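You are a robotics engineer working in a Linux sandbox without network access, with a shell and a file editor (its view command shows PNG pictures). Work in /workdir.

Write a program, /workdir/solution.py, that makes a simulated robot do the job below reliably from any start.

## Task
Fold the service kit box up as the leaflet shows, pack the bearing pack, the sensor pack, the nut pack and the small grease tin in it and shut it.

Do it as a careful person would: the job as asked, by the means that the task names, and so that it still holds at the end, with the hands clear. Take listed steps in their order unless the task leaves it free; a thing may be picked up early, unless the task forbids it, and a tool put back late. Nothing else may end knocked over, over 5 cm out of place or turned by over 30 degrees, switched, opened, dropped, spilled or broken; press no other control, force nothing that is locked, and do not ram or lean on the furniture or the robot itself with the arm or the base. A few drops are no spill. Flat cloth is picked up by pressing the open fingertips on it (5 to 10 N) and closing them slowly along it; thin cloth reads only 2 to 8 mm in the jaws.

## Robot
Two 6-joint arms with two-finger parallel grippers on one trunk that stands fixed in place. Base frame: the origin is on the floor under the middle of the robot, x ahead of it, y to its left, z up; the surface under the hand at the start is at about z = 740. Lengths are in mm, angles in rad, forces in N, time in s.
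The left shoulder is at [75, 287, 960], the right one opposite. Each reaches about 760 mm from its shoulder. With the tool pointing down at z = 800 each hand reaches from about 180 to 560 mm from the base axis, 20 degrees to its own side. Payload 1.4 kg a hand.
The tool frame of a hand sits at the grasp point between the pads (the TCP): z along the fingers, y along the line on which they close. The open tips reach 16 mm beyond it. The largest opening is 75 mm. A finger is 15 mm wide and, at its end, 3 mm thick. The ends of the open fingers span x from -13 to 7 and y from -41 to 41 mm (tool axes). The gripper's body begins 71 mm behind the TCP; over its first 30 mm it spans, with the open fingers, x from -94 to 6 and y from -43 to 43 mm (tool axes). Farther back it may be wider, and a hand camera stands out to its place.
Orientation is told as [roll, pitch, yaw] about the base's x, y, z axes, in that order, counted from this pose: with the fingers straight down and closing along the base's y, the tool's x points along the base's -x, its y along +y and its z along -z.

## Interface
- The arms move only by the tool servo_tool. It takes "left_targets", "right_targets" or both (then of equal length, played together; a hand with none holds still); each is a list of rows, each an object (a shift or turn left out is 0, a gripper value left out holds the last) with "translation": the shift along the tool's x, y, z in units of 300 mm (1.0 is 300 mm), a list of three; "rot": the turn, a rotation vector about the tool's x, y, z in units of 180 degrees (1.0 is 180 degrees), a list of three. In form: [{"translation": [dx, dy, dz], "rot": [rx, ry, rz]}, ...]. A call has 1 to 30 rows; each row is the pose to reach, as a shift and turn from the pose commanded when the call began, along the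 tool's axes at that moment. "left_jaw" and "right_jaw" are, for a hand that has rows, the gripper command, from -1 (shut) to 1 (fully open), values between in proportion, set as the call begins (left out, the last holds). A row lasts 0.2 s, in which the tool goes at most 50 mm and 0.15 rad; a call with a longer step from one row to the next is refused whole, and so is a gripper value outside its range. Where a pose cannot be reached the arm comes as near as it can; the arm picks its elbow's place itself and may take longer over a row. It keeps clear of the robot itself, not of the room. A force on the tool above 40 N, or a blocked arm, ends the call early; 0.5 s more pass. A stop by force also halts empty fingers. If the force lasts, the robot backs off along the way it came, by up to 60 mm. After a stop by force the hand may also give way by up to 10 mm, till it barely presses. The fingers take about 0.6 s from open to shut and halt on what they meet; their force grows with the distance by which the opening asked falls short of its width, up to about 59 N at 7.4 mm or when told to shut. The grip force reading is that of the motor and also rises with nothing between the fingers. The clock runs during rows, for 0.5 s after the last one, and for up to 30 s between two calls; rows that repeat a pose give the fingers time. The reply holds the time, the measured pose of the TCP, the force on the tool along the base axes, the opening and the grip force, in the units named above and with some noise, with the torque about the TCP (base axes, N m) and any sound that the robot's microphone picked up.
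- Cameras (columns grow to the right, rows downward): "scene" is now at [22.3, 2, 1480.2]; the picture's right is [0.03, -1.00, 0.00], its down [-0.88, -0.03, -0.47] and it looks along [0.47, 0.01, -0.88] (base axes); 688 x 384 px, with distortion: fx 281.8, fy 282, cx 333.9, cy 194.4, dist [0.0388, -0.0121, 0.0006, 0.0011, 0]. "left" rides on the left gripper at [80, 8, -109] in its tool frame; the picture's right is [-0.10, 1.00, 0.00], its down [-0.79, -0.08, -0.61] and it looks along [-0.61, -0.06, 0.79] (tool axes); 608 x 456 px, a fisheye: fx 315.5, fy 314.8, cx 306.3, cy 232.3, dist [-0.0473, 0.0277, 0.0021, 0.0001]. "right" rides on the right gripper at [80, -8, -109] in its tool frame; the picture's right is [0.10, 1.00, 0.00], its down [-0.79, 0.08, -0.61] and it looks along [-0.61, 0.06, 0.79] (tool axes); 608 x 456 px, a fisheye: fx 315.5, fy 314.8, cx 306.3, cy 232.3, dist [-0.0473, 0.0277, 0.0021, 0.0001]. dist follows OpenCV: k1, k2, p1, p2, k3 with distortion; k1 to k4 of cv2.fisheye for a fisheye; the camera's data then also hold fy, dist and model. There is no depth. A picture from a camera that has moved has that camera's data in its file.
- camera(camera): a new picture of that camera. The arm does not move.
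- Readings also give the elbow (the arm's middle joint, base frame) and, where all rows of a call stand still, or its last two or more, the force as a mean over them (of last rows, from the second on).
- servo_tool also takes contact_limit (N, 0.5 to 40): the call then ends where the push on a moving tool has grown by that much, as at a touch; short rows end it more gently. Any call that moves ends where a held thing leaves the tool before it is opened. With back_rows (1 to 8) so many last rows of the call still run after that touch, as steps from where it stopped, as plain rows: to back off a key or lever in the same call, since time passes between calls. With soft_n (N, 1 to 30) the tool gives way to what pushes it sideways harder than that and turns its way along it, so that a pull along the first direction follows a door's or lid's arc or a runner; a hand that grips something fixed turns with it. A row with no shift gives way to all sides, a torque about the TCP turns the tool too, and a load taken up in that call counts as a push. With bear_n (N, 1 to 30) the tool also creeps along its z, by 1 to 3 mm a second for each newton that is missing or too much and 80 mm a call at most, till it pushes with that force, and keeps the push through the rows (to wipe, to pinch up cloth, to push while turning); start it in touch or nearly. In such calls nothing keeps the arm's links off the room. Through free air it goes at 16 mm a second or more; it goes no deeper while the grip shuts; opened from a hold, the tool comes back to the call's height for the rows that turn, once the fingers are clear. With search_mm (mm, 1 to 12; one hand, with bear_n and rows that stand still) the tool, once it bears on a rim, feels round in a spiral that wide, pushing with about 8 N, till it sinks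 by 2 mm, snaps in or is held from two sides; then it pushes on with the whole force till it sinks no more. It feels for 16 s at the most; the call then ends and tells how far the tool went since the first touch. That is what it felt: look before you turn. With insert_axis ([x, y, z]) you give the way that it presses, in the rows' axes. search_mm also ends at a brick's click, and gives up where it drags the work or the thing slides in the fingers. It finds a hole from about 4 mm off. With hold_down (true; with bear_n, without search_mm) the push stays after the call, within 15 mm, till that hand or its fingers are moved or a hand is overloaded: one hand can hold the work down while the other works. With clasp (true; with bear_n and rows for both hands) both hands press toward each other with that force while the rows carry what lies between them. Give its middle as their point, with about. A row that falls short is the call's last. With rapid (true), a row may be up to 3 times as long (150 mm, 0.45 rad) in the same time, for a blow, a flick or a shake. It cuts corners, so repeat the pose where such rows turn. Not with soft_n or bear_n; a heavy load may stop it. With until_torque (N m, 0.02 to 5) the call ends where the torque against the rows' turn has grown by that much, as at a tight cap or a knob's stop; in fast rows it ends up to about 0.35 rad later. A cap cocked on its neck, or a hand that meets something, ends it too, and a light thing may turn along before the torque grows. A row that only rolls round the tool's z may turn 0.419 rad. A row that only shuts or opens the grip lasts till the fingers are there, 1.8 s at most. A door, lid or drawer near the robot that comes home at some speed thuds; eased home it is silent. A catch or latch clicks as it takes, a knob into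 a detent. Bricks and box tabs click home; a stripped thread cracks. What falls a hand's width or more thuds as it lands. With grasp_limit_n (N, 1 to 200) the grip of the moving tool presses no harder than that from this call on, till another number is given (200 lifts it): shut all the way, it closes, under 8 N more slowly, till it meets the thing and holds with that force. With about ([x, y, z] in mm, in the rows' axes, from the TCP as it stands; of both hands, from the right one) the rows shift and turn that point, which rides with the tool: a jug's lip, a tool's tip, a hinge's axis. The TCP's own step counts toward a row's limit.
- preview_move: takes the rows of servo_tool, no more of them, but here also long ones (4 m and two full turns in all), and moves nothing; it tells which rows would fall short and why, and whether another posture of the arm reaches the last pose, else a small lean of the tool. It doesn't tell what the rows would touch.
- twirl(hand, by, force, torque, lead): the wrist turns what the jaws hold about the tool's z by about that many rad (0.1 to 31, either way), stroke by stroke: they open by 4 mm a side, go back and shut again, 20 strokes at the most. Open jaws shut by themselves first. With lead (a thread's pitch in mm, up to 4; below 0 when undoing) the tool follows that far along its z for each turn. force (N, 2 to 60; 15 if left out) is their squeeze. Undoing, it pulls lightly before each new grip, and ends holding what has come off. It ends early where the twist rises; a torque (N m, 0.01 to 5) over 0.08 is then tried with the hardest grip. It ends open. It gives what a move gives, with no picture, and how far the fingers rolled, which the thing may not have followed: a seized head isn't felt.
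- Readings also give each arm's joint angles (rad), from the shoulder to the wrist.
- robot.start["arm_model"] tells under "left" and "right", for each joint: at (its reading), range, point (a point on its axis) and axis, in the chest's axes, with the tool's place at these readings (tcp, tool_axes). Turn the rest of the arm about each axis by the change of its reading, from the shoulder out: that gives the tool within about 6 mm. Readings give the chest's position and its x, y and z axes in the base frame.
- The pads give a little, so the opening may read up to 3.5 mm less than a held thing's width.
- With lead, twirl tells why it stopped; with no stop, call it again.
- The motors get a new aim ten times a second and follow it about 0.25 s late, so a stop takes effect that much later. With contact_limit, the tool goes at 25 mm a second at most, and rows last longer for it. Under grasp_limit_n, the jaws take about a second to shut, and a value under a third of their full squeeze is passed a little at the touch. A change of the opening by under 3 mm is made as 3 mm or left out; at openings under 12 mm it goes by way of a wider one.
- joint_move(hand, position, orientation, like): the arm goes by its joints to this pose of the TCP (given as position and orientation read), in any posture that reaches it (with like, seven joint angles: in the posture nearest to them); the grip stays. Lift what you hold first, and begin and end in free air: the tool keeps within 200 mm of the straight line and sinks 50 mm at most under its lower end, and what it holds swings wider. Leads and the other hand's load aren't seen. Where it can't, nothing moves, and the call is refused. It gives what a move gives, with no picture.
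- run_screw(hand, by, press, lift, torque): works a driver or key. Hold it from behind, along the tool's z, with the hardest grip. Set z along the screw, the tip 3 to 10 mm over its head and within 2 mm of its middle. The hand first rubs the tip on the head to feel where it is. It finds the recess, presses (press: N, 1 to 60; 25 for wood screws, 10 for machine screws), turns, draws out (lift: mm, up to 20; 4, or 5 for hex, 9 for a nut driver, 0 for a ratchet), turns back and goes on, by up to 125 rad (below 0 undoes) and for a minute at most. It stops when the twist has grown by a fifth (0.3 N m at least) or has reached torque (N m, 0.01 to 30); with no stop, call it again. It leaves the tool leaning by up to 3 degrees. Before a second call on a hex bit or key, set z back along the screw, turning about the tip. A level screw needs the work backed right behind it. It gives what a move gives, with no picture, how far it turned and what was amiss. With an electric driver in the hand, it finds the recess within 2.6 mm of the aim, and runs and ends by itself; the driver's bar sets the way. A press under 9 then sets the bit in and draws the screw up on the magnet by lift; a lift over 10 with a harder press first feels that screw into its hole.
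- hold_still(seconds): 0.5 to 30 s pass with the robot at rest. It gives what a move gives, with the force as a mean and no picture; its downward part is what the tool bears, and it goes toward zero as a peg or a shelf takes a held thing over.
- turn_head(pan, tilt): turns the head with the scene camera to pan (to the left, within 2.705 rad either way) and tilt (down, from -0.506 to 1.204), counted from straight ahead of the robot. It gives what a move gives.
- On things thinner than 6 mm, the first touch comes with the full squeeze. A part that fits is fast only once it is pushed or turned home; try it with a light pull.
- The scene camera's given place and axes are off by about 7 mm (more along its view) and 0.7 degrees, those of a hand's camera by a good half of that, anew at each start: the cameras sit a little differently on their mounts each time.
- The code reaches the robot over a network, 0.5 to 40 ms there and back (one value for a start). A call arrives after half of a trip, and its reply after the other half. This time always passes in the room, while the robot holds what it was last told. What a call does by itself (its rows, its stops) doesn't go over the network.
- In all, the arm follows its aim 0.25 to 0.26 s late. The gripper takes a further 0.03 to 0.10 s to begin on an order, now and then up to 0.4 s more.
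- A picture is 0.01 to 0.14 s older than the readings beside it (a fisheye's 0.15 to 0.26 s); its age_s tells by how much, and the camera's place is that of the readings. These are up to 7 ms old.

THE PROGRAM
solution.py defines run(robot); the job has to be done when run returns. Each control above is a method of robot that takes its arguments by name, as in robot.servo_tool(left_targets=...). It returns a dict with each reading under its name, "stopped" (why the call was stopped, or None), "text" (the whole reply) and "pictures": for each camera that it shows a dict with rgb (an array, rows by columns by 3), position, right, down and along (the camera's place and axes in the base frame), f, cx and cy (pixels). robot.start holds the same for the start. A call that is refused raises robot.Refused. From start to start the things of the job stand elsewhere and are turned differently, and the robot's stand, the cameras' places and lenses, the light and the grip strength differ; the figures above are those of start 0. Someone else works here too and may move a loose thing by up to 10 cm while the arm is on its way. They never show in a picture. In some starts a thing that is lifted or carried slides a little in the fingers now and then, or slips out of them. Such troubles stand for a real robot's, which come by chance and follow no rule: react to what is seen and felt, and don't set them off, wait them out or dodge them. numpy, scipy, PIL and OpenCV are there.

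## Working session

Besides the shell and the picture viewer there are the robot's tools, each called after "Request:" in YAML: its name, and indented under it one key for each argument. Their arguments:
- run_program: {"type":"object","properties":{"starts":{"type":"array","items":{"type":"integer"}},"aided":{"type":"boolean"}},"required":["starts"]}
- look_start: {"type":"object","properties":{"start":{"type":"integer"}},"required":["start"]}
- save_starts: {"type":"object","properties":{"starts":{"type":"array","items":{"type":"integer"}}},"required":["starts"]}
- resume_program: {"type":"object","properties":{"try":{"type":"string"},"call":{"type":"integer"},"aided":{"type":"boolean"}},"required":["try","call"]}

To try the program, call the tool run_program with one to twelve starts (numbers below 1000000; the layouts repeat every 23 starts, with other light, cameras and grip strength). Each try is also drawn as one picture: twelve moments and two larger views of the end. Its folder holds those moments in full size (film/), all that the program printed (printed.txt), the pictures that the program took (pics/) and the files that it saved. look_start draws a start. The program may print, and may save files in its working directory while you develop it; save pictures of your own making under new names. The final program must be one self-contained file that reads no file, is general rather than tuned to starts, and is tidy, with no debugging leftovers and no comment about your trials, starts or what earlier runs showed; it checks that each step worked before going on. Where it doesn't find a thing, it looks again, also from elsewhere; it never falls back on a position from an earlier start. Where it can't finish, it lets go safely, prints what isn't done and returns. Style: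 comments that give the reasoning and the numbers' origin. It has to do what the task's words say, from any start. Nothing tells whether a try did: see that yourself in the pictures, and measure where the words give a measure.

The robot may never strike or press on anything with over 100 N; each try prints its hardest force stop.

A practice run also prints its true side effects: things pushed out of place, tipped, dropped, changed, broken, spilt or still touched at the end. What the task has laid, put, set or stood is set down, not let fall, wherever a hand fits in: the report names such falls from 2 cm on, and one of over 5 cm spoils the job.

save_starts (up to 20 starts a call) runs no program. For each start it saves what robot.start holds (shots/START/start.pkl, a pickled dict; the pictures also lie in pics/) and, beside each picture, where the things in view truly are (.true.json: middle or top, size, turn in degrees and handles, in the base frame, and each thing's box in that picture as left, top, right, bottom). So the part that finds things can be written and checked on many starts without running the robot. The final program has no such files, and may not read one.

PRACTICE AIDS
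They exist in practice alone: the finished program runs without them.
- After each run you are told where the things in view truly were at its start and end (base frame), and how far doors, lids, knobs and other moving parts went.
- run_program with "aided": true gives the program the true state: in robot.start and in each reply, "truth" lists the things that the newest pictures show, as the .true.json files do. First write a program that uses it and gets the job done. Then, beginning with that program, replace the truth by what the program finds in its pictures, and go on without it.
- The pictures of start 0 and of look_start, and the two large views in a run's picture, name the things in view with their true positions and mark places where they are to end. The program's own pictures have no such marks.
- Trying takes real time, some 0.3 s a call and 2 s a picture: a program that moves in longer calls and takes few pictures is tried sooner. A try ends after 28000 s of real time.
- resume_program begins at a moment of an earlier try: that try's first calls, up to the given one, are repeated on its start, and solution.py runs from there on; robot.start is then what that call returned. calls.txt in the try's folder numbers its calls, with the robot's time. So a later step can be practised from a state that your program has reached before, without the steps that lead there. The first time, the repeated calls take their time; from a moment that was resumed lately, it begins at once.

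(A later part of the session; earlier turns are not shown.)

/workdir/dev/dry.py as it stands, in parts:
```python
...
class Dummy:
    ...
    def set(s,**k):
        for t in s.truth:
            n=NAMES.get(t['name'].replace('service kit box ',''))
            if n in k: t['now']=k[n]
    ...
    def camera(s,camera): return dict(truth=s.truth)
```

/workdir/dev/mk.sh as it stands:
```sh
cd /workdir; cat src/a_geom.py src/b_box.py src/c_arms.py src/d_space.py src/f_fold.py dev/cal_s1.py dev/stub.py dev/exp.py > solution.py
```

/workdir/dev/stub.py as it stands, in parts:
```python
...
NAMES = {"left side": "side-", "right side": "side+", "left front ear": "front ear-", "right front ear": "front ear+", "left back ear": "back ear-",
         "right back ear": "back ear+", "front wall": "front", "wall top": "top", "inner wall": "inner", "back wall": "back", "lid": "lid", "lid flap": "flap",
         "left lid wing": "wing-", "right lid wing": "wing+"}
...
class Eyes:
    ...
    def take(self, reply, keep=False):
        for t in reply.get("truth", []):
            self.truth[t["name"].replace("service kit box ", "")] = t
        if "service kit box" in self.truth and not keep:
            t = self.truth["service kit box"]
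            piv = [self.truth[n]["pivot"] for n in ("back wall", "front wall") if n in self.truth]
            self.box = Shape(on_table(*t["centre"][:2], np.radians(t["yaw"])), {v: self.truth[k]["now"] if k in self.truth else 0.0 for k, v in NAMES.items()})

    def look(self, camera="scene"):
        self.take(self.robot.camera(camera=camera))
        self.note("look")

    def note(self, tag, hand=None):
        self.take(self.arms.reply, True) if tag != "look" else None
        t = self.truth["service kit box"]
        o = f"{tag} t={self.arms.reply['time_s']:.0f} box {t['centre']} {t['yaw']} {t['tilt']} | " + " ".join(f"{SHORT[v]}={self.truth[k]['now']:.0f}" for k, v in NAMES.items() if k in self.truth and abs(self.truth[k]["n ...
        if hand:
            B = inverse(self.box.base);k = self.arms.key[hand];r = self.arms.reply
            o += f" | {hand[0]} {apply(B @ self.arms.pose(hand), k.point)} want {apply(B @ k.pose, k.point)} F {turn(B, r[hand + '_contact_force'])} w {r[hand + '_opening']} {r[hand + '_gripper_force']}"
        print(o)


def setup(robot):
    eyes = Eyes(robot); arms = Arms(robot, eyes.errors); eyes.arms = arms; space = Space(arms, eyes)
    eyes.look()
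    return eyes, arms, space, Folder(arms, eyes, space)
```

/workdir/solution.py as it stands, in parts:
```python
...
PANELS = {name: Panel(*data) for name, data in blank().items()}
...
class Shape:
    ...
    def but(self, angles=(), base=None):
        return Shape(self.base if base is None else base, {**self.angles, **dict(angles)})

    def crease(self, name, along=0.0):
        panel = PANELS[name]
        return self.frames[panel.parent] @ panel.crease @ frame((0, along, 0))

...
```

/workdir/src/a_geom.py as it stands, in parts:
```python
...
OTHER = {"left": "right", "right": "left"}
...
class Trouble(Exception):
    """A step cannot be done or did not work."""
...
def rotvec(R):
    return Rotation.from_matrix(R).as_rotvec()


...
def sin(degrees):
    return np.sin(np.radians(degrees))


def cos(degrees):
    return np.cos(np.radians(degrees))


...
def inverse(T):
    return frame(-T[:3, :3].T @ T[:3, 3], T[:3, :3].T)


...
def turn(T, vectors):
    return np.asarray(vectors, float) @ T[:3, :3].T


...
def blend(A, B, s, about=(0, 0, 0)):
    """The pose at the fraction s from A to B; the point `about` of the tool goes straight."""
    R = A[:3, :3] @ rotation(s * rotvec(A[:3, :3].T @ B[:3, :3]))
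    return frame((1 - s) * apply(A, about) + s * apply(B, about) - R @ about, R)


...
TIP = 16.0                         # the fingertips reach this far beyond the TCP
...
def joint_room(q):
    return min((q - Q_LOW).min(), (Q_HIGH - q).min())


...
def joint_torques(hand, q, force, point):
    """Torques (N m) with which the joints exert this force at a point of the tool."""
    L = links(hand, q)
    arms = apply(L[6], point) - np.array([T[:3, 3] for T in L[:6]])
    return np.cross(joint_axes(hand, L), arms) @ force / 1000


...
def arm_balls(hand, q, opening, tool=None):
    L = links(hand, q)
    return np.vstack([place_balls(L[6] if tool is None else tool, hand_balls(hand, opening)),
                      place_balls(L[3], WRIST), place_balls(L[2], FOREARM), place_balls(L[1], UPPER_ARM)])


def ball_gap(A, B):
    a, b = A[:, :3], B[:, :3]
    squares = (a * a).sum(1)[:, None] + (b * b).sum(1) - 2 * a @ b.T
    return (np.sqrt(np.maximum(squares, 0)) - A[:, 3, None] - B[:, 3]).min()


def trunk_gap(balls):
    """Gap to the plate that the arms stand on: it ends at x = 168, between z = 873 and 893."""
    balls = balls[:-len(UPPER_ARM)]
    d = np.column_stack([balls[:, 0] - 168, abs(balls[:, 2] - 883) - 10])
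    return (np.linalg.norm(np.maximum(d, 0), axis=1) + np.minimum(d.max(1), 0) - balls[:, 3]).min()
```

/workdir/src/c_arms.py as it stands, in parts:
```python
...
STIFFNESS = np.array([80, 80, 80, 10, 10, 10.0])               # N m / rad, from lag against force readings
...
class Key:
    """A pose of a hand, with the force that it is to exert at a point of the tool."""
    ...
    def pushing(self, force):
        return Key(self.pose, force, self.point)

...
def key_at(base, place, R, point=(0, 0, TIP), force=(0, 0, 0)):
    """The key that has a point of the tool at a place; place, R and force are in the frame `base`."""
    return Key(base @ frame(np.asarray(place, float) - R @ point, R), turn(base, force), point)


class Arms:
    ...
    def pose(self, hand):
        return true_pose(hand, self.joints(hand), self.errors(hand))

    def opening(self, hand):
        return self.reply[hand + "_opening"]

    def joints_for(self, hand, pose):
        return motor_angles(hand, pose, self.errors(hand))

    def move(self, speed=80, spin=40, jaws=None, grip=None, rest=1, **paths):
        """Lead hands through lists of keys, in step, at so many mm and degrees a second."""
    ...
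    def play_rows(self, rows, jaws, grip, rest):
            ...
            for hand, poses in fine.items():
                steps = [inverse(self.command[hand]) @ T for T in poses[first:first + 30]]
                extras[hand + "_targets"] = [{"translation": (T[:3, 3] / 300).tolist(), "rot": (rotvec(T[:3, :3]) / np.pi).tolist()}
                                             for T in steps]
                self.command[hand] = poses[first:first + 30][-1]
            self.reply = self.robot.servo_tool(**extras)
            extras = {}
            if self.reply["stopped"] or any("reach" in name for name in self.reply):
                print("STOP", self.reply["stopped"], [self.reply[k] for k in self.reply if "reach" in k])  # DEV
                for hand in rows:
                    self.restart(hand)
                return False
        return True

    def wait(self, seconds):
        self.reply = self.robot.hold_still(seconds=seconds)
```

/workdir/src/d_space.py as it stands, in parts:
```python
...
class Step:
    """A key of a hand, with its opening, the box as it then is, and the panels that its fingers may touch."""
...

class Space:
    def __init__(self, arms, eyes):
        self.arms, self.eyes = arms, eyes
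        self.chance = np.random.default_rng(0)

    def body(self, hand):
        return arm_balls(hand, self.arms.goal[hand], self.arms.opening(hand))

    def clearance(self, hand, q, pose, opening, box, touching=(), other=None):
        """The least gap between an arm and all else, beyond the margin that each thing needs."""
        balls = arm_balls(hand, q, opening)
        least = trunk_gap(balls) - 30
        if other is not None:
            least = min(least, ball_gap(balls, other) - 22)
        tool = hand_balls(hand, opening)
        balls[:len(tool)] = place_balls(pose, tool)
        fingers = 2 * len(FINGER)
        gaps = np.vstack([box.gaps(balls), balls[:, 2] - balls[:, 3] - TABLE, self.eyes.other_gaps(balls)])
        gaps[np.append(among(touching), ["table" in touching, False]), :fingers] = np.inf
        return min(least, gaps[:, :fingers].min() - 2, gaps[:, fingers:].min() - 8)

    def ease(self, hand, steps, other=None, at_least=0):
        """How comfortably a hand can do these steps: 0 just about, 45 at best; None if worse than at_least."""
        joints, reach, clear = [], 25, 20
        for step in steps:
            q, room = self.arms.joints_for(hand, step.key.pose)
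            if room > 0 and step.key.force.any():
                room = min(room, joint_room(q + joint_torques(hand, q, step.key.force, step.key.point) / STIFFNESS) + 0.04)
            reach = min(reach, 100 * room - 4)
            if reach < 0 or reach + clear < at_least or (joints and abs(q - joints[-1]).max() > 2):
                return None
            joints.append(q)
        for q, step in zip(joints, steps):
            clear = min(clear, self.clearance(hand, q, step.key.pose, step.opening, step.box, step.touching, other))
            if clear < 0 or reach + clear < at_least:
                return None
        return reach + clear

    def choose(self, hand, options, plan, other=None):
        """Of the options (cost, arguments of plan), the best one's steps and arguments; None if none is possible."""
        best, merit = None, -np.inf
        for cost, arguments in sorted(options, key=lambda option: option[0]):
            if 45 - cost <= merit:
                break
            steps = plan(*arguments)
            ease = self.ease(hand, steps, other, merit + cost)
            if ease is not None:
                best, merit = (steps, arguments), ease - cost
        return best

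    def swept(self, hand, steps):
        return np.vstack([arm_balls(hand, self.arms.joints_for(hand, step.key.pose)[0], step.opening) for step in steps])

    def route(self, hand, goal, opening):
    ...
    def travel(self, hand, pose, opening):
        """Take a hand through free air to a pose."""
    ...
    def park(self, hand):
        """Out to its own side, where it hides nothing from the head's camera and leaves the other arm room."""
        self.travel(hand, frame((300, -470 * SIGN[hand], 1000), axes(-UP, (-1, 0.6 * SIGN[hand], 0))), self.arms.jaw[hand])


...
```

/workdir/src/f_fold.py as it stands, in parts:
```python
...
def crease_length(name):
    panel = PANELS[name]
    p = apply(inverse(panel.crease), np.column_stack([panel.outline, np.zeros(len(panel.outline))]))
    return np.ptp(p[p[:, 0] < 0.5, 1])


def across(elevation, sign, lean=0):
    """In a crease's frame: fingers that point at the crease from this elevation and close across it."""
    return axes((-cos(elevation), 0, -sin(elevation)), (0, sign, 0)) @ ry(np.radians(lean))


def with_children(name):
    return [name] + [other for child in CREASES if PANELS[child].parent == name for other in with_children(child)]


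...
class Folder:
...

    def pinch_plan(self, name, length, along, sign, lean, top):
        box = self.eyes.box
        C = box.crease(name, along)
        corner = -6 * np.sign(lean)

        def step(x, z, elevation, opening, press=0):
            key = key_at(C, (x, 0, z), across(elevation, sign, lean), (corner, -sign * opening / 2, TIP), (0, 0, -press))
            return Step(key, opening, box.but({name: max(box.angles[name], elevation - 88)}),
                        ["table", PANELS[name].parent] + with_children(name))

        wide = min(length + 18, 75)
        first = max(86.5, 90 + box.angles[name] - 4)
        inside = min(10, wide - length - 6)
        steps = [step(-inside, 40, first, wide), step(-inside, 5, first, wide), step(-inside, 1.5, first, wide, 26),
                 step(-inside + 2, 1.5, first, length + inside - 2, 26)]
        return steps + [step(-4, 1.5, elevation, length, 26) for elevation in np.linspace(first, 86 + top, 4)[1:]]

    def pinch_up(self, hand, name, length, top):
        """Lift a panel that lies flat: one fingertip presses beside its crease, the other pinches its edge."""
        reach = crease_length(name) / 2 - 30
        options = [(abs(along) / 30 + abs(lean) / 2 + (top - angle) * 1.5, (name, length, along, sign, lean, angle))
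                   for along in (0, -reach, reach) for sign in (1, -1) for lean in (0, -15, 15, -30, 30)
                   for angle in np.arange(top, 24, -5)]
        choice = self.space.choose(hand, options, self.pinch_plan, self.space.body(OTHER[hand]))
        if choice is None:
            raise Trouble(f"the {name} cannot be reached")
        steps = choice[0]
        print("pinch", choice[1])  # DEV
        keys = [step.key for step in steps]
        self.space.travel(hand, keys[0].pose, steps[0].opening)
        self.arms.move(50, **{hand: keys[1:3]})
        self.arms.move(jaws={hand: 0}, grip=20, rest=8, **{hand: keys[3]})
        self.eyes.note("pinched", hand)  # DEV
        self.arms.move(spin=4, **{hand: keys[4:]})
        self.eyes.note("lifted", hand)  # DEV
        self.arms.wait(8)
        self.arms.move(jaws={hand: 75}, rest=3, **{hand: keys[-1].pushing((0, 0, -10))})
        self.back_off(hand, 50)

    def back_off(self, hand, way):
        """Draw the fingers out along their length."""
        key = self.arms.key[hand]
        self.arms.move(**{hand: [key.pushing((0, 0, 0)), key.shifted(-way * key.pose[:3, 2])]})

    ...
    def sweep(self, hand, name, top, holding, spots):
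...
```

```bash
cd /workdir/src; python - <<'E'
s=open('d_space.py').read()
old=s[s.index('    def ease('):s.index('    def choose(')]
new='''    def postures(self, hand, key):
        """The motor angles for a key, those that are aimed at to get its force, and the room to the limits."""
        q, room = self.arms.joints_for(hand, key.pose)
        if room < 0 or not key.force.any():
            return q, q, room
        aim = q + joint_torques(hand, q, key.force, key.point) / STIFFNESS
        return q, aim, min(room, joint_room(aim) + 0.04, 0.5 - abs(aim - q).max())

    def ease(self, hand, steps, other=None, at_least=0):
        """How comfortably a hand can do these steps: 0 just about, 45 at best; None if worse than at_least."""
        joints, reach, clear = [], 25, 20
        for step in steps:
            q, aim, room = self.postures(hand, step.key)
            reach = min(reach, 100 * room - 4)
            if reach < 0 or reach + clear < at_least or (joints and abs(q - joints[-1][0]).max() > 2):
                return None
            joints.append((q, aim))
        for (q, aim), step in zip(joints, steps):
            clear = min(clear, self.clearance(hand, q, step.key.pose, step.opening, step.box, step.touching, other))
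            if aim is not q:
                # The robot judges its own body's safety by the aim.
                clear = min(clear, self_clearance(arm_balls(hand, aim, step.opening), other))
            if clear < 0 or reach + clear < at_least:
                return None
        return reach + clear

'''
s=s.replace(old,new)
s=s.replace('''        least = trunk_gap(balls) - 30
        if other is not None:
            least = min(least, ball_gap(balls, other) - 22)
''','''        least = self_clearance(balls, other)
''')
s=s.replace('''class Space:''','''def self_clearance(balls, other):
    least = trunk_gap(balls) - 30
    return least if other is None else min(least, ball_gap(balls, other) - 22)


class Space:''')
s=s.replace('''        return np.vstack([arm_balls(hand, self.arms.joints_for(hand, step.key.pose)[0], step.opening) for step in steps])
''','''        return np.vstack([arm_balls(hand, q, step.opening) for step in steps
                          for q in self.postures(hand, step.key)[:1 + step.key.force.any()]])
''')
open('d_space.py','w').write(s)
s=open('f_fold.py').read()
old=s[s.index('    def pinch_plan'):s.index('    def back_off')]
new='''    def pinch_plan(self, name, length, along, sign, lean, top):
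        box = self.eyes.box
        C, start = box.crease(name, along), box.angles[name]
        corner = -6 * np.sign(lean)
        lead = max(start, 0) + 3.5           # by this the panel is ahead of the line between the fingertips
        span = length * cos(lead)
        weight = 26 if start < 10 else 20

        def step(x, z, tilt, opening, press=0):
            slant = np.clip(tilt, 0, 18)
            key = key_at(C, (x, 0, z), across(90 + tilt, sign, lean), (corner, -sign * opening / 2, TIP),
                         (press * sin(slant), 0, -press * cos(slant)))
            return Step(key, opening, box.but({name: tilt + lead}), ["table", PANELS[name].parent] + with_children(name))

        wide = min(span + 19, 75)
        inside = min(10, wide - span - 7)
        steps = [step(-inside, 40, -3.5, wide), step(-inside, 5, -3.5, wide), step(-inside, 1.5, -3.5, wide, weight),
                 step(-inside + 2, 1.5, -3.5, span + inside - 2, weight)]
        return steps + [step(-4, 1.5, tilt, span, weight) for tilt in np.linspace(-3.5, top, 4)[1:]]

    def pinch_up(self, hand, name, length, top):
        """Lift a panel that lies flat: one fingertip presses beside its crease, the other pinches its edge."""
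        reach = crease_length(name) / 2 - 30
        options = [(abs(along) / 30 + abs(lean) + (top - angle) * 1.5, (name, length, along, sign, lean, angle))
                   for along in (0, -reach, reach) for sign in (1, -1) for lean in (0, -15, 15, -30, 30)
                   for angle in np.arange(top, 19, -5)]
        choice = self.space.choose(hand, options, self.pinch_plan, self.space.body(OTHER[hand]))
        if choice is None:
            raise Trouble(f"the {name} cannot be reached")
        steps = choice[0]
        print("pinch", [str(a) for a in choice[1]])  # DEV
        keys = [step.key for step in steps]
        self.space.travel(hand, keys[0].pose, steps[0].opening)
        self.arms.move(50, **{hand: keys[1:3]})
        self.arms.move(jaws={hand: 0}, grip=20 if self.eyes.box.angles[name] < 10 else 14, rest=8, **{hand: keys[3]})
        self.eyes.note("pinched", hand)  # DEV
        self.arms.move(spin=4, **{hand: keys[4:]})
        self.eyes.note("lifted", hand)  # DEV
        self.arms.wait(8)
        self.eyes.note("held", hand)  # DEV
        self.arms.move(jaws={hand: 75}, rest=3, **{hand: keys[-1].pushing((0, 0, -10))})
        self.back_off(hand, 50)

'''
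s=s.replace(old,new)
open('f_fold.py','w').write(s)
s=open('c_arms.py').read()
s=s.replace('''for k in self.reply if "reach" in k])  # DEV
''','''for k in self.reply if "reach" in k]); raise Trouble("stop")  # DEV
''')
open('c_arms.py','w').write(s)
E
sh ../dev/mk.sh; cd ../dev; cat > t.py <<'E'
from dry import *
np.set_printoptions(precision=2)
d=Dummy();eyes,arms,space,f=setup(d);t=time.time()
space.park("right")
for name in ('side+','side-'):
 for sign in (1,-1):
    st=f.pinch_plan(name,51.4,0,sign,0,35)
    print(name,sign,space.ease('left',st))
    for s in st[1::2]+st[-1:]:
        q,aim,room=space.postures('left',s.key);print('  ',q,aim-q,round(room,2),round(space.clearance('left',q,s.key.pose,s.opening,s.box,s.touching)),round(self_clearance(arm_balls('left',aim,s.opening),None)))
E
python t.py
```

```text
look t=0 box [389.0, 69.0, 741.0] -3.0 0 | 
side+ 1 None
   [ 0.56  1.51  0.24  1.46  1.54 -1.06] [0. 0. 0. 0. 0. 0.] -0.26 56 84
   [ 0.57  1.4   0.43  1.35  1.53 -1.11] [0. 0. 0. 0. 0. 0.] -0.07 54 98
   [ 0.65  0.89  1.47  0.44  1.78 -1.05] [-0.02  0.12  0.05 -0.07 -0.08  0.01] 0.38 51 152
   [ 0.71  0.81  1.74  0.07  1.92 -1.05] [-0.02  0.12  0.05  0.05 -0.13  0.03] 0.37 42 122
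side+ -1 29.601120770230967
   [0.41 1.13 0.97 1.09 1.54 1.88] [0. 0. 0. 0. 0. 0.] 0.18 56 149
   [0.41 1.12 1.   1.07 1.54 1.88] [ 0.    0.15  0.07 -0.07  0.15  0.01] 0.18 54 131
   [0.48 0.76 1.75 0.27 1.72 1.92] [-0.02  0.12  0.05  0.03  0.12 -0.01] 0.14 51 173
   [ 0.52  0.69  2.01 -0.12  1.83  1.92] [-0.02  0.12  0.05  0.17  0.07 -0.03] 0.14 42 119
side- 1 None
   [0.75 0.39 2.37 0.34 1.6  2.26] [0. 0. 0. 0. 0. 0.] -0.21 15 15
   [0.74 0.41 2.37 0.33 1.6  2.26] [0. 0. 0. 0. 0. 0.] -0.2 24 24
   [0.58 0.69 1.89 0.91 1.37 2.02] [0.02 0.11 0.08 0.06 0.1  0.01] 0.04 51 40
   [0.53 0.88 1.63 1.21 1.29 1.92] [ 0.02  0.11  0.06 -0.08  0.14  0.04] 0.14 42 82
side- -1 None
   [ 0.95  0.57  2.05  0.48  1.6  -0.72] [0. 0. 0. 0. 0. 0.] 1.0 13 13
   [ 0.94  0.58  2.04  0.48  1.6  -0.73] [ 0.    0.1   0.06 -0.01 -0.15  0.01] 0.35 22 18
   [ 0.78  0.82  1.61  1.    1.3  -0.93] [ 0.02  0.11  0.07 -0.05 -0.1  -0.01] 0.39 51 49
   [ 0.72  1.01  1.33  1.3   1.19 -1.05] [ 0.02  0.11  0.06 -0.17 -0.04 -0.03] 0.23 42 86
```

```bash
cd /workdir/dev; cat > exp.py <<'E'
def run(robot):
    eyes, arms, space, f = setup(robot)
    space.park("right")
    for s in "-+":
        f.pinch_up("left", "side" + s, 51.4, 30); eyes.look()
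        f.pinch_up("left", "side" + s, 51.4, 40); eyes.look()
    for s in "-+":
        f.sweep("left", "side" + s, 130, "floor", [(0, -50), (0, -100)]); eyes.look()
        f.back_off("right", 50)
E
sh mk.sh; cat > t.py <<'E'
from dry import *
d=Dummy();eyes,arms,space,f=setup(d);t=time.time()
space.park("right")
for name in ('side-','side+'):
    f.pinch_up("left", name, 51.4, 30);d.set(**{name:17});eyes.look()
    f.pinch_up("left", name, 51.4, 40)
E
python t.py | grep "^pinch "
```

```text
pinch ['side-', '51.4', '-43.2', '-1', '0', '30']
pinch ['side-', '51.4', '-43.2', '-1', '0', '35']
pinch ['side+', '51.4', '43.2', '-1', '0', '30']
pinch ['side+', '51.4', '43.2', '1', '0', '40']
```

Request:
run_program:
  starts: [1]
  aided: true

```text
start 1: the program ran to its end; ended at 218 s after 59 calls; force stops 0; side effects: none; picture: runs/029_start1/film.png
truly, at the start (base frame, mm): service kit box middle [389.0, 69.0, 741.0], turned -3.0 degrees; bearing pack middle [422.0, -259.0, 749.0], turned 171.0 degrees; service kit box inside top [389.0, 71.0, 743.0], turned -3.0 degrees; sensor pack middle [522.0, -142.0, 749.0], turned 13.0 degrees; nut pack middle [259.0, -225.0, 749.0], turned 166.0 degrees; small grease tin middle [281.0, -153.0, 749.0], turned -7.0 degrees; service kit box left side middle [272.0, 75.0, 741.0], turned to 0.0 degrees (shut 90.0, open 0.0); service kit box left front ear middle [267.0, -28.0, 741.0], turned to -0.0 degrees (shut 90.0, open 0.0); service kit box left back ear middle [277.0, 176.0, 741.0], turned to 0.0 degrees (shut 90.0, open 0.0); service kit box front wall middle [384.0, -33.0, 741.0], turned to -0.0 degrees (shut 90.0, open 0.0); service kit box wall top middle [383.0, -62.0, 741.0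], turned to -0.0 degrees (shut 90.0, open 0.0); service kit box back wall middle [394.0, 171.0, 741.0], turned to -0.0 degrees (shut 90.0, open 0.0); service kit box inner wall middle [382.0, -90.0, 741.0], turned to -0.0 degrees (shut 90.0, open 0.0); service kit box left lid wing middle [292.0, 276.0, 741.0], turned to 0.0 degrees (shut 90.0, open 0.0); service kit box right side middle [506.0, 64.0, 741.0], turned to 0.0 degrees (shut 90.0, open 0.0); service kit box right front ear middle [501.0, -39.0, 741.0], turned to -0.0 degrees (shut 90.0, open 0.0)
truly, at the end (base frame, mm): service kit box middle [387.0, 72.0, 742.0], turned -4.0 degrees; bearing pack middle [422.0, -259.0, 749.0], turned 171.0 degrees; service kit box inside top [387.0, 73.0, 743.0], turned -4.0 degrees; sensor pack middle [522.0, -142.0, 749.0], turned 13.0 degrees; nut pack middle [259.0, -225.0, 749.0], turned 166.0 degrees; small grease tin middle [281.0, -153.0, 749.0], turned -7.0 degrees; service kit box inner wall middle [376.0, -87.0, 742.0], turned to -0.0 degrees (shut 90.0, open 0.0); service kit box wall top middle [378.0, -59.0, 742.0], turned to 0.1 degrees (shut 90.0, open 0.0); service kit box front wall middle [380.0, -30.0, 742.0], turned to -0.0 degrees (shut 90.0, open 0.0); service kit box right side middle [504.0, 64.0, 743.0], turned to 2.6 degrees (shut 90.0, open 0.0); service kit box left front ear middle [284.0, -24.0, 767.0], turned to -0.5 degrees (shut 90.0, open 0.0); service kit box right back ear middle [511.0, 165.0, 743.0], turned to 0.0 degrees (shut 90.0, open 0.0); service kit box right front ear middle [497.0, -39.0, 743.0], turned to 0.0 degrees (shut 90.0, open 0.0); service kit box back wall middle [394.0, 174.0, 742.0], turned to -0.0 degrees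 (shut 90.0, open 0.0); service kit box left side middle [291.0, 78.0, 767.0], turned to 79.7 degrees (shut 90.0, open 0.0); leaflet middle [710.0, 128.0, 873.0], turned -97.0 degrees
truly, parts that move: service kit box left side turns from 90 (shut) to 0 (open) degrees: 0 at the start, 0 to 134.6 on the way, 79.7 at the end; service kit box left front ear turns from 90 (shut) to 0 (open) degrees: -0 at the start, -0.5 to -0 on the way, -0.5 at the end; service kit box left back ear turns from 90 (shut) to 0 (open) degrees: 0 at the start, -0.4 to 0 on the way, -0.4 at the end; service kit box front wall turns from 90 (shut) to 0 (open) degrees: -0 at the start, -0 to 0.1 on the way, -0 at the end; service kit box wall top turns from 90 (shut) to 0 (open) degrees: -0 at the start, -0 to 0.1 on the way, 0.1 at the end; service kit box back wall turns from 90 (shut) to 0 (open) degrees: -0 at the start, -0 to -0 on the way, -0 at the end; service kit box inner wall turns from 90 (shut) to 0 (open) degrees: -0 at the start, -0 to -0 on the way, -0 at the end; service kit box left lid wing turns from 90 (shut) to 0 (open) degrees: 0 at the start, 0 to 0 on the way, 0 at the end
, '-43.2', '-1', '0', '30']
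pinched t=12 box [389.0, 69.0, 741.0] -3.0 0 |  | l [-86.2  46.1   1. ] want [-83.5  43.2   3. ] F [-0.4  0.3 24.7] w 56.2 17.4
lifted t=21 box [389.0, 69.0, 741.0] -3.0 0 | s-=33 | l [-93.2  43.8   0.4] want [-87.5  43.2   3. ] F [ 4.1 -0.3 21.8] w 47.5 16.4
held t=30 box [388.0, 70.0, 741.0] -2.0 0 | s-=34 | l [-93.7  43.9   0.4] want [-87.5  43.2   3. ] F [ 5.2 -0.3 22.8] w 47.5 16.3
look t=34 box [388.0, 70.0, 742.0] -2.0 0 | s-=15
pinch ['side-', '51.4', '-43.2', '-1', '0', '35']
pinched t=41 box [388.0, 70.0, 741.0] -2.0 0 | s-=15 | l [-85.2  45.9   2.2] want [-83.5  43.2   3. ] F [-0.4  0.5 19.9] w 53.0 9.9
lifted t=53 box [388.0, 70.0, 741.0] -2.0 0 | s-=54 | l [-90.   43.2   1.2] want [-87.5  43.2   3. ] F [ 3.2 -1.1 17.8] w 46.1 9.1
held t=61 box [387.0, 70.0, 741.0] -2.0 0 | s-=54 | l [-90.4  43.2   1.2] want [-87.5  43.2   3. ] F [ 3.8  0.3 18. ] w 46.1 7.9
look t=65 box [387.0, 70.0, 742.0] -2.0 0 | s-=29
pinch ['side+', '51.4', '43.2', '1', '0', '30']
pinched t=72 box [388.0, 70.0, 741.0] -2.0 0 | s-=29 | l [84.7 41.3 -1.8] want [83.5 43.2  3. ] F [-0.6 -0.4 25.7] w 58.6 16.7
lifted t=82 box [389.0, 70.0, 741.0] -3.0 0 | s-=29 s+=2 | l [ 67.9  44.  -10.1] want [87.5 43.2  3. ] F [-8.2 -0.4 20.8] w 0.0 0.2
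held t=90 box [390.0, 71.0, 741.0] -3.0 0 | s-=29 s+=2 | l [ 69.2  44.  -10.5] want [87.5 43.2  3. ] F [-7.6  0.3 18.3] w 0.0 0.1
look t=95 box [390.0, 71.0, 742.0] -3.0 0 | s-=29 s+=2
pinch ['side+', '51.4', '43.2', '1', '0', '40']
pinched t=104 box [390.0, 71.0, 741.0] -3.0 0 | s-=29 s+=2 | l [83.9 42.1 -1.6] want [83.5 43.2  3. ] F [-0.7  0.7 23.6] w 57.3 17.6
lifted t=118 box [391.0, 72.0, 741.0] -4.0 0 | s-=29 | l [ 72.   44.3 -14.2] want [87.5 43.2  3. ] F [-5.7 -0.4 17.2] w 0.0 46.0
held t=126 box [391.0, 72.0, 741.0] -4.0 0 | s-=29 | l [ 72.6  44.3 -14.2] want [87.5 43.2  3. ] F [-3.7 -0.3 16.4] w 0.0 46.0
look t=130 box [387.0, 72.0, 741.0] -4.0 0 | s-=29 s+=3
holder (0, -100) [ 0.   0.5 -0.9] [-1.  0.  0.] worker [-0.2 -0.4 -0.9] [-0.1  0.9 -0.4]
swept t=175 box [387.0, 72.0, 741.0] -4.0 0 | s-=135 s+=3 | l [-63.   -7.2  34.2] want [-71.1  -0.   32.7] F [-2.1 -1.5  2.5] w 0.0 0.0
look t=179 box [387.0, 72.0, 742.0] -4.0 0 | s-=80 s+=3
holder (0, -100) [ 0.   0.7 -0.7] [-1.  0.  0.] worker [ 0.1 -0.2 -1. ] [ 0.   1.  -0.2]
swept t=211 box [387.0, 72.0, 742.0] -4.0 0 | s-=80 s+=3 | l [31.9  9.9 15.7] want [71.   0.  32.6] F [ 2.  -0.7 -0.5] w 0.0 0.0
look t=216 box [387.0, 72.0, 742.0] -4.0 0 | s-=80 s+=3
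```

```bash
cd /workdir; cut -c1-110 runs/029_start1/calls.txt | sed -n 17,28p; cd dev; python - <<'E'
s=open('stub.py').read()
s=s.replace("F {turn(B, r[hand + '_contact_force'])}","rot {np.degrees(turn(B, rotvec(self.arms.pose(hand)[:3, :3] @ k.pose[:3, :3].T)))} F {turn(B, r[hand + '_contact_force'])}")
open('stub.py','w').write(s)
E
cat > exp.py <<'E'
def run(robot):
    eyes, arms, space, f = setup(robot)
    for sign in (1, -1):
        st = f.pinch_plan("side+", 51.4, 43.2, sign, 0, 30); k = [s.key for s in st]
        space.travel("left", k[0].pose, st[0].opening)
        arms.move(50, left=k[1]); eyes.note("above", "left")
        arms.move(50, left=k[2]); eyes.note("press", "left")
        arms.move(jaws=dict(left=0), grip=20, rest=8, left=k[3]); eyes.note("pinched", "left")
        for s in (.25, .5, .75, 1):
            arms.move(spin=4, left=Key(blend(k[3].pose, k[4].pose, s, k[4].point), k[4].force, k[4].point)); eyes.note(f"s{s}", "left")
        arms.move(jaws=dict(left=75), rest=3, left=arms.key["left"].pushing((0, 0, -10)))
        f.back_off("left", 50); eyes.look()
E
sh mk.sh
```

```text
17 61.3 s hold_still
18 63.0 s servo_tool
19 65.2 s servo_tool
20 65.2 s camera
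21 67.1 s servo_tool
22 70.0 s servo_tool
23 72.4 s servo_tool
24 78.9 s servo_tool
25 82.0 s servo_tool
26 90.5 s hold_still
27 92.6 s servo_tool
28 94.8 s servo_tool
```

Request:
resume_program:
  try: "029_start1"
  call: 20
  aided: true

```text
start 1: the program ran to its end; ended at 108 s after 24 calls; force stops 0; side effects: none; picture: runs/030_start1/film.png
truly, at the start (base frame, mm): service kit box middle [389.0, 69.0, 741.0], turned -3.0 degrees; bearing pack middle [422.0, -259.0, 749.0], turned 171.0 degrees; service kit box inside top [389.0, 71.0, 743.0], turned -3.0 degrees; sensor pack middle [522.0, -142.0, 749.0], turned 13.0 degrees; nut pack middle [259.0, -225.0, 749.0], turned 166.0 degrees; small grease tin middle [281.0, -153.0, 749.0], turned -7.0 degrees; service kit box left side middle [272.0, 75.0, 741.0], turned to 0.0 degrees (shut 90.0, open 0.0); service kit box left front ear middle [267.0, -28.0, 741.0], turned to -0.0 degrees (shut 90.0, open 0.0); service kit box left back ear middle [277.0, 176.0, 741.0], turned to 0.0 degrees (shut 90.0, open 0.0); service kit box front wall middle [384.0, -33.0, 741.0], turned to -0.0 degrees (shut 90.0, open 0.0); service kit box wall top middle [383.0, -62.0, 741.0], turned to -0.0 degrees (shut 90.0, open 0.0); service kit box back wall middle [394.0, 171.0, 741.0], turned to -0.0 degrees (shut 90.0, open 0.0); service kit box inner wall middle [382.0, -90.0, 741.0], turned to -0.0 degrees (shut 90.0, open 0.0); service kit box left lid wing middle [292.0, 276.0, 741.0], turned to 0.0 degrees (shut 90.0, open 0.0); service kit box right side middle [506.0, 64.0, 741.0], turned to 0.0 degrees (shut 90.0, open 0.0); service kit box right front ear middle [501.0, -39.0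, 741.0], turned to -0.0 degrees (shut 90.0, open 0.0)
truly, at the end (base frame, mm): service kit box middle [388.0, 70.0, 742.0], turned -2.0 degrees; bearing pack middle [422.0, -259.0, 749.0], turned 171.0 degrees; service kit box inside top [388.0, 72.0, 743.0], turned -2.0 degrees; sensor pack middle [522.0, -142.0, 749.0], turned 13.0 degrees; nut pack middle [259.0, -225.0, 749.0], turned 166.0 degrees; small grease tin middle [281.0, -153.0, 749.0], turned -7.0 degrees; service kit box right side middle [505.0, 65.0, 742.0], turned to 0.0 degrees (shut 90.0, open 0.0); service kit box right back ear middle [509.0, 167.0, 742.0], turned to 0.0 degrees (shut 90.0, open 0.0); service kit box back wall middle [392.0, 172.0, 742.0], turned to 0.0 degrees (shut 90.0, open 0.0); service kit box right front ear middle [501.0, -37.0, 742.0], turned to 0.1 degrees (shut 90.0, open 0.0); service kit box right lid wing middle [502.0, 268.0, 742.0], turned to 0.0 degrees (shut 90.0, open 0.0); service kit box front wall middle [384.0, -32.0, 742.0], turned to 0.0 degrees (shut 90.0, open 0.0); service kit box lid middle [396.0, 269.0, 742.0], turned to -0.0 degrees (shut 90.0, open 0.0); leaflet middle [710.0, 128.0, 873.0], turned -97.0 degrees; service kit box wall top middle [383.0, -61.0, 742.0], turned to -0.0 degrees (shut 90.0, open 0.0); service kit box left side middle [274.0, 74.0, 754.0], turned to 28.8 degrees (shut 90.0, open 0.0)
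truly, parts that move: service kit box left side turns from 90 (shut) to 0 (open) degrees: 0 at the start, 0 to 54.3 on the way, 28.8 at the end; service kit box left front ear turns from 90 (shut) to 0 (open) degrees: -0 at the start, -0 to -0 on the way, 0 at the end; service kit box left back ear turns from 90 (shut) to 0 (open) degrees: 0 at the start, 0 to 0 on the way, 0 at the end; service kit box front wall turns from 90 (shut) to 0 (open) degrees: -0 at the start, -0 to -0 on the way, 0 at the end; service kit box wall top turns from 90 (shut) to 0 (open) degrees: -0 at the start, -0 to -0 on the way, -0 at the end; service kit box back wall turns from 90 (shut) to 0 (open) degrees: -0 at the start, -0 to -0 on the way, 0 at the end; service kit box inner wall turns from 90 (shut) to 0 (open) degrees: -0 at the start, -0 to -0 on the way, -0 at the end; service kit box left lid wing turns from 90 (shut) to 0 (open) degrees: 0 at the start, 0 to 0 on the way, 0 at the end
look t=65 box [387.0, 70.0, 742.0] -2.0 0 | s-=29
above t=69 box [387.0, 70.0, 742.0] -2.0 0 | s-=29 | l [81.8 45.7  5. ] want [81.5 43.2  6.5] rot [ 0.5  0.4 -0.4] F [ 2.3 -1.5  2.9] w 72.0 0.0
press t=71 box [387.0, 70.0, 742.0] -2.0 0 | s-=29 | l [81.9 44.1 -1.1] want [81.5 43.2  3. ] rot [ 1.  -0.1  0.4] F [-6.4  1.1 26.5] w 71.4 0.2
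pinched t=73 box [388.0, 70.0, 741.0] -2.0 0 | s-=29 | l [86.  43.6 -1.5] want [83.5 43.2  3. ] rot [ 0.6 -0.6  0.2] F [-1.3  1.5 25.7] w 55.8 16.4
s0.25 t=75 box [388.0, 70.0, 741.0] -2.0 0 | s-=29 s+=2 | l [90.3 44.1 -1.1] want [87.5 43.2  2.8] rot [ 0.2 -0.1  0.3] F [-0.3 -0.5 24.1] w 55.7 17.8
s0.5 t=77 box [388.0, 70.0, 741.0] -2.0 0 | s-=29 s+=6 | l [89.9 44.4 -0.8] want [87.5 43.2  2.9] rot [-0.2 -0.1  0.2] F [-1.  -1.8 25.1] w 55.5 17.1
s0.75 t=78 box [388.0, 70.0, 741.0] -2.0 0 | s-=29 s+=8 | l [89.1 44.2 -0.6] want [87.5 43.2  2.9] rot [-0.2  0.2  0.3] F [-0.3 -0.8 25.2] w 55.4 15.4
s1 t=80 box [388.0, 70.0, 741.0] -2.0 0 | s-=29 s+=11 | l [88.2 44.3 -0.3] want [87.5 43.2  3. ] rot [-0.4  0.5  0.2] F [-1.2 -0.3 25.7] w 55.2 16.9
look t=84 box [388.0, 70.0, 742.0] -2.0 0 | s-=29
above t=93 box [388.0, 70.0, 742.0] -2.0 0 | s-=29 | l [81.5 46.8  5.3] want [81.5 43.2  6.5] rot [0.3 0.4 0.3] F [-1.6  0.   1.5] w 72.0 0.1
press t=95 box [388.0, 70.0, 742.0] -2.0 0 | s-=29 | l [81.6 49.2 -1. ] want [81.5 43.2  3. ] rot [ 1.2 -0.4 -0.7] F [-7.5  0.9 26.7] w 71.4 0.0
pinched t=97 box [388.0, 70.0, 741.0] -2.0 0 | s-=29 | l [83.9 47.6 -1.5] want [83.5 43.2  3. ] rot [ 1.2 -0.7 -0.5] F [-0.5  0.4 25.8] w 55.7 16.7
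s0.25 t=99 box [388.0, 70.0, 741.0] -2.0 0 | s-=29 s+=2 | l [89.6 48.9 -1. ] want [87.5 43.2  2.8] rot [ 0.8 -0.3 -0.2] F [-1.3 -0.1 24.8] w 55.7 16.6
s0.5 t=100 box [388.0, 70.0, 741.0] -2.0 0 | s-=29 s+=5 | l [88.9 48.4 -0.8] want [87.5 43.2  2.9] rot [ 0.7  0.1 -0.3] F [-1.5  0.1 25.4] w 55.5 17.7
s0.75 t=102 box [388.0, 70.0, 741.0] -2.0 0 | s-=29 s+=8 | l [88.  48.2 -0.2] want [87.5 43.2  2.9] rot [ 1.1  0.2 -0.2] F [-0.7  0.6 24.7] w 55.4 16.6
s1 t=104 box [388.0, 70.0, 741.0] -2.0 0 | s-=29 s+=12 | l [87.2 48.4 -0.3] want [87.5 43.2  3. ] rot [ 0.5 -0.2 -0.2] F [-1.7 -0.1 25.7] w 55.2 17.8
look t=108 box [388.0, 70.0, 742.0] -2.0 0 | s-=29
```

```bash
cd /workdir/src; python - <<'E'
s=open('f_fold.py').read()
old=s[s.index('        wide = min(span + 19'):s.index('    def pinch_up')]
new='''        inside = 1 if start < 10 else 5
        wide = span + inside + 9
        steps = [step(-inside, 40, -3.5, wide), step(-inside, 6, -3.5, wide), step(-inside, 1.5, -3.5, wide, weight),
                 step(-inside, 1.5, -3.5, span + inside - 3, weight)]
        return steps + [step(-inside, 1.5, tilt, span + inside - 4, weight) for tilt in np.linspace(-3.5, top, 4)[1:]]

'''
s=s.replace(old,new)
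s=s.replace("        self.arms.move(50, **{hand: keys[1:3]})\n","        self.arms.move(50, **{hand: keys[1]})\n        self.arms.move(50, **{hand: keys[2]})\n")
s=s.replace('''        self.eyes.note("lifted", hand)  # DEV\n''','')
open('f_fold.py','w').write(s)
E
cd ../dev; cat > exp.py <<'E'
def run(robot):
    eyes, arms, space, f = setup(robot)
    space.park("right")
    for n, L in (("side+", 51.4), ("side-", 51.4), ("wing+", 42.6), ("wing-", 42.6), ("flap", 43)):
        try:
            f.pinch_up("left", n, L, 30); eyes.look("left")
        except Trouble as e: print(e)
    space.park("left")
    f.pinch_up("right", "top", 55.2, 30); eyes.look()
E
sh mk.sh; cat > t.py <<'E'
from dry import *
run(Dummy())
E
python t.py | grep -v "t="
```

```text
pinch ['side+', '51.4', '43.2', '-1', '0', '30']
pinch ['side-', '51.4', '-43.2', '-1', '0', '30']
pinch ['wing+', '42.6', '0', '1', '0', '30']
pinch ['wing-', '42.6', '35.150000000000006', '-1', '0', '30']
pinch ['flap', '43', '0', '1', '0', '30']
pinch ['top', '55.2', '0', '-1', '0', '30']
```

Request:
run_program:
  starts: [1]
  aided: true

```text
start 1: the program ran to its end; ended at 201 s after 63 calls; force stops 0; side effects: none; picture: runs/031_start1/film.png
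truly, at the start (base frame, mm): service kit box middle [389.0, 69.0, 741.0], turned -3.0 degrees; bearing pack middle [422.0, -259.0, 749.0], turned 171.0 degrees; service kit box inside top [389.0, 71.0, 743.0], turned -3.0 degrees; sensor pack middle [522.0, -142.0, 749.0], turned 13.0 degrees; nut pack middle [259.0, -225.0, 749.0], turned 166.0 degrees; small grease tin middle [281.0, -153.0, 749.0], turned -7.0 degrees; service kit box left side middle [272.0, 75.0, 741.0], turned to 0.0 degrees (shut 90.0, open 0.0); service kit box left front ear middle [267.0, -28.0, 741.0], turned to -0.0 degrees (shut 90.0, open 0.0); service kit box left back ear middle [277.0, 176.0, 741.0], turned to 0.0 degrees (shut 90.0, open 0.0); service kit box front wall middle [384.0, -33.0, 741.0], turned to -0.0 degrees (shut 90.0, open 0.0); service kit box wall top middle [383.0, -62.0, 741.0], turned to -0.0 degrees (shut 90.0, open 0.0); service kit box back wall middle [394.0, 171.0, 741.0], turned to -0.0 degrees (shut 90.0, open 0.0); service kit box inner wall middle [382.0, -90.0, 741.0], turned to -0.0 degrees (shut 90.0, open 0.0); service kit box left lid wing middle [292.0, 276.0, 741.0], turned to 0.0 degrees (shut 90.0, open 0.0); service kit box right side middle [506.0, 64.0, 741.0], turned to 0.0 degrees (shut 90.0, open 0.0); service kit box right front ear middle [501.0, -39.0, 741.0], turned to -0.0 degrees (shut 90.0, open 0.0)
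truly, at the end (base frame, mm): service kit box middle [370.0, 77.0, 742.0], turned 1.0 degrees; bearing pack middle [422.0, -259.0, 749.0], turned 171.0 degrees; service kit box inside top [370.0, 79.0, 743.0], turned 1.0 degrees; sensor pack middle [522.0, -142.0, 749.0], turned 13.0 degrees; nut pack middle [259.0, -225.0, 749.0], turned 166.0 degrees; small grease tin middle [281.0, -153.0, 749.0], turned -7.0 degrees; service kit box front wall middle [372.0, -25.0, 742.0], turned to -0.0 degrees (shut 90.0, open 0.0); service kit box wall top middle [372.0, -54.0, 742.0], turned to 0.2 degrees (shut 90.0, open 0.0); service kit box inner wall middle [373.0, -82.0, 747.0], turned to 12.4 degrees (shut 90.0, open 0.0); service kit box right front ear middle [489.0, -23.0, 743.0], turned to -0.0 degrees (shut 90.0, open 0.0); service kit box left front ear middle [255.0, -27.0, 743.0], turned to 0.0 degrees (shut 90.0, open 0.0); service kit box right side middle [487.0, 79.0, 743.0], turned to 3.5 degrees (shut 90.0, open 0.0); service kit box left side middle [253.0, 75.0, 743.0], turned to 3.7 degrees (shut 90.0, open 0.0); service kit box back wall middle [369.0, 180.0, 742.0], turned to 0.0 degrees (shut 90.0, open 0.0); service kit box right back ear middle [485.0, 181.0, 743.0], turned to -0.0 degrees (shut 90.0, open 0.0); service kit box left back ear middle [252.0, 177.0, 743.0], turned to 0.0 degrees (shut 90.0, open 0.0)
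truly, parts that move: service kit box left side turns from 90 (shut) to 0 (open) degrees: 0 at the start, 0 to 3.7 on the way, 3.7 at the end; service kit box left front ear turns from 90 (shut) to 0 (open) degrees: -0 at the start, -0 to -0 on the way, 0 at the end; service kit box left back ear turns from 90 (shut) to 0 (open) degrees: 0 at the start, 0 to 0 on the way, 0 at the end; service kit box front wall turns from 90 (shut) to 0 (open) degrees: -0 at the start, -0.1 to -0 on the way, -0 at the end; service kit box wall top turns from 90 (shut) to 0 (open) degrees: -0 at the start, -0 to 8.9 on the way, 0.2 at the end; service kit box back wall turns from 90 (shut) to 0 (open) degrees: -0 at the start, -0.1 to 0.4 on the way, 0 at the end; service kit box inner wall turns from 90 (shut) to 0 (open) degrees: -0 at the start, -0 to 30.3 on the way, 12.4 at the end; service kit box left lid wing turns from 90 (shut) to 0 (open) degrees: 0 at the start, 0 to 0.2 on the way, 0.1 at the end
43.2', '-1', '0', '30']
pinched t=11 box [390.0, 69.0, 741.0] -3.0 0 |  | l [92.8 42.9 -1.5] want [90.5 43.2  3. ] rot [ 0.4 -0.9 -0.3] F [-0.4 -0.1 23. ] w 49.0 16.4
held t=30 box [395.0, 72.0, 741.0] -4.0 0 | s+=2 | l [76.6 48.7 -9.9] want [90.5 43.2  3. ] rot [ 1.4  2.7 -0.2] F [-6.3 -0.4 17.6] w 0.0 6.6
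look t=34 box [391.0, 71.0, 742.0] -4.0 0 | s+=3
pinch ['side-', '51.4', '-43.2', '-1', '0', '30']
pinched t=47 box [391.0, 71.0, 741.0] -4.0 0 | s+=3 | l [-94.8  44.8   1.6] want [-90.5  43.2   3. ] rot [ 0.4  1.2 -0.2] F [-1.   0.1 25.2] w 46.4 18.0
held t=66 box [371.0, 76.0, 742.0] -1.0 0 | s+=3 | l [-96.7  40.4 -10.7] want [-90.5  43.2   3. ] rot [-1.1  1.2  0. ] F [ 5.9 -0.3 16.6] w 0.0 46.1
look t=70 box [373.0, 76.0, 742.0] -1.0 0 | s-=4 s+=3
pinch ['wing+', '42.6', '0', '1', '0', '30']
pinched t=78 box [374.0, 76.0, 742.0] -1.0 0 | s-=4 s+=3 | l [ 87.8 196.9  -0.5] want [ 86. 199.   3.] rot [-0.6 -0.6 -0.1] F [ 1.8 -0.6 23.7] w 43.7 17.0
held t=97 box [374.0, 76.0, 742.0] -1.0 0 | s-=4 s+=4 w+=5 | l [ 71.6 196.7  -6.9] want [ 86. 199.   3.] rot [-1.   2.8  0. ] F [-5.9  0.7 19.9] w 0.0 0.1
look t=101 box [371.0, 76.0, 742.0] 0.0 0 | s-=4 s+=4 w+=6
pinch ['wing-', '42.6', '0', '-1', '15', '30']
pinched t=109 box [371.0, 76.0, 742.0] 0.0 0 | s-=4 s+=4 w+=6 | l [-89.8 197.8   1.2] want [-86. 199.   3.] rot [-0.8  1.4 -0.1] F [-0.9 -2.3 24.2] w 38.7 17.2
held t=128 box [370.0, 76.0, 742.0] 1.0 0 | s-=4 s+=4 w+=6 | l [-78.2 196.2  -8.3] want [-86. 199.   3.] rot [-1.8 -1.7 -1.2] F [ 5.9  1.3 17.4] w 0.0 45.9
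look t=132 box [370.0, 76.0, 742.0] 1.0 0 | s-=4 s+=4 w+=6
pinch ['flap', '43', '0', '1', '0', '30']
pinched t=143 box [370.0, 76.0, 742.0] 1.0 0 | s-=4 s+=4 w+=6 | l [ -2.2 271.2   0.4] want [ -0.  269.4   3. ] rot [0.4 0.2 0.3] F [-0.2  0.  24.1] w 43.4 16.7
held t=161 box [370.0, 77.0, 742.0] 1.0 0 | s-=4 s+=4 fl=34 w+=6 | l [ -2.1 272.9   1.6] want [ -0.  269.4   3. ] rot [0.4 0.4 1. ] F [-0.9 -5.2 23.5] w 39.5 17.0
look t=165 box [370.0, 76.0, 742.0] 1.0 0 | s-=4 s+=4 fl=15 w+=6
pinch ['top', '55.2', '0', '-1', '0', '30']
pinched t=178 box [370.0, 76.0, 742.0] 1.0 0 | s-=4 s+=4 fl=15 w+=6 | r [  -8.1 -131.1   -2.9] want [  -0.  -126.5    3. ] rot [-1.9  1.5  0.2] F [ 1.6  2.9 22.9] w 55.4 18.0
held t=197 box [370.0, 75.0, 742.0] 1.0 0 | s-=4 s+=4 t=6 i=30 fl=15 w+=6 | r [  -5.8 -131.9   -3. ] want [  -0.  -126.6    3. ] rot [-1.6  1.2 -0.4] F [ 0.   6.6 22. ] w 50.6 16.7
look t=201 box [370.0, 77.0, 742.0] 1.0 0 | s-=4 s+=4 i=12 fl=15 w+=6
```

```bash
cd /workdir/dev; cat > exp.py <<'E'
def trial(eyes, arms, space, f, name, L, along, sign, grip, inside, tilt0, press, step=3, top=27):
    short = [k for k, v in NAMES.items() if v == name][0]
    C = eyes.box.crease(name, along)
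    def K(x, z, tilt, w, p=0):
        sl = np.clip(tilt, 0, 18)
        return key_at(C, (x, 0, z), across(90 + tilt, sign), (0, -sign * w / 2, TIP), (p * sin(sl), 0, -p * cos(sl)))
    def row():
        eyes.take(arms.reply, True); T = inverse(C) @ arms.pose("left"); r = arms.reply; w = r["left_opening"]
        b = np.degrees(np.arcsin(T[0, 2])); a = eyes.truth[short]["now"]
        return f"[{a:.1f} d{a - b:.1f} w{w:.1f} g{r['left_gripper_force']:.0f}]"
    wide = L + inside + 9
    space.travel("left", K(-inside, 40, tilt0, wide).pose, wide)
    arms.move(50, left=K(-inside, 6, tilt0, wide)); arms.move(50, left=K(-inside, 1.5, tilt0, wide, press))
    arms.move(jaws=dict(left=0), grip=grip, rest=8, left=K(-inside, 1.5, tilt0, L + inside - 3, press)); o = [row()]
    for b in np.arange(tilt0 + step, top, step):
        arms.move(spin=4, rest=0, left=K(-inside, 1.5, b, L + inside - 4, press)); o.append(row())
        if arms.opening("left") < 25: break
    print(name, grip, inside, tilt0, press, *o)
    arms.move(jaws=dict(left=75), rest=3, left=arms.key["left"].pushing((0, 0, -10)))
    f.back_off("left", 50); eyes.take(eyes.robot.camera(camera="left"))
def run(robot):
    S = eyes, arms, space, f = setup(robot)
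    space.park("right")
    trial(*S, "side+", 51.4, 43.2, -1, 20, 1, -3.5, 26)
    trial(*S, "side-", 51.4, -43.2, -1, 20, 5, -6, 28)
    trial(*S, "wing+", 42.6, 0, 1, 14, 5, -4.5, 22)
    trial(*S, "wing-", 42.6, 35, -1, 26, 5, -4.5, 32)
E
sh mk.sh
```

```text
(no output)
```

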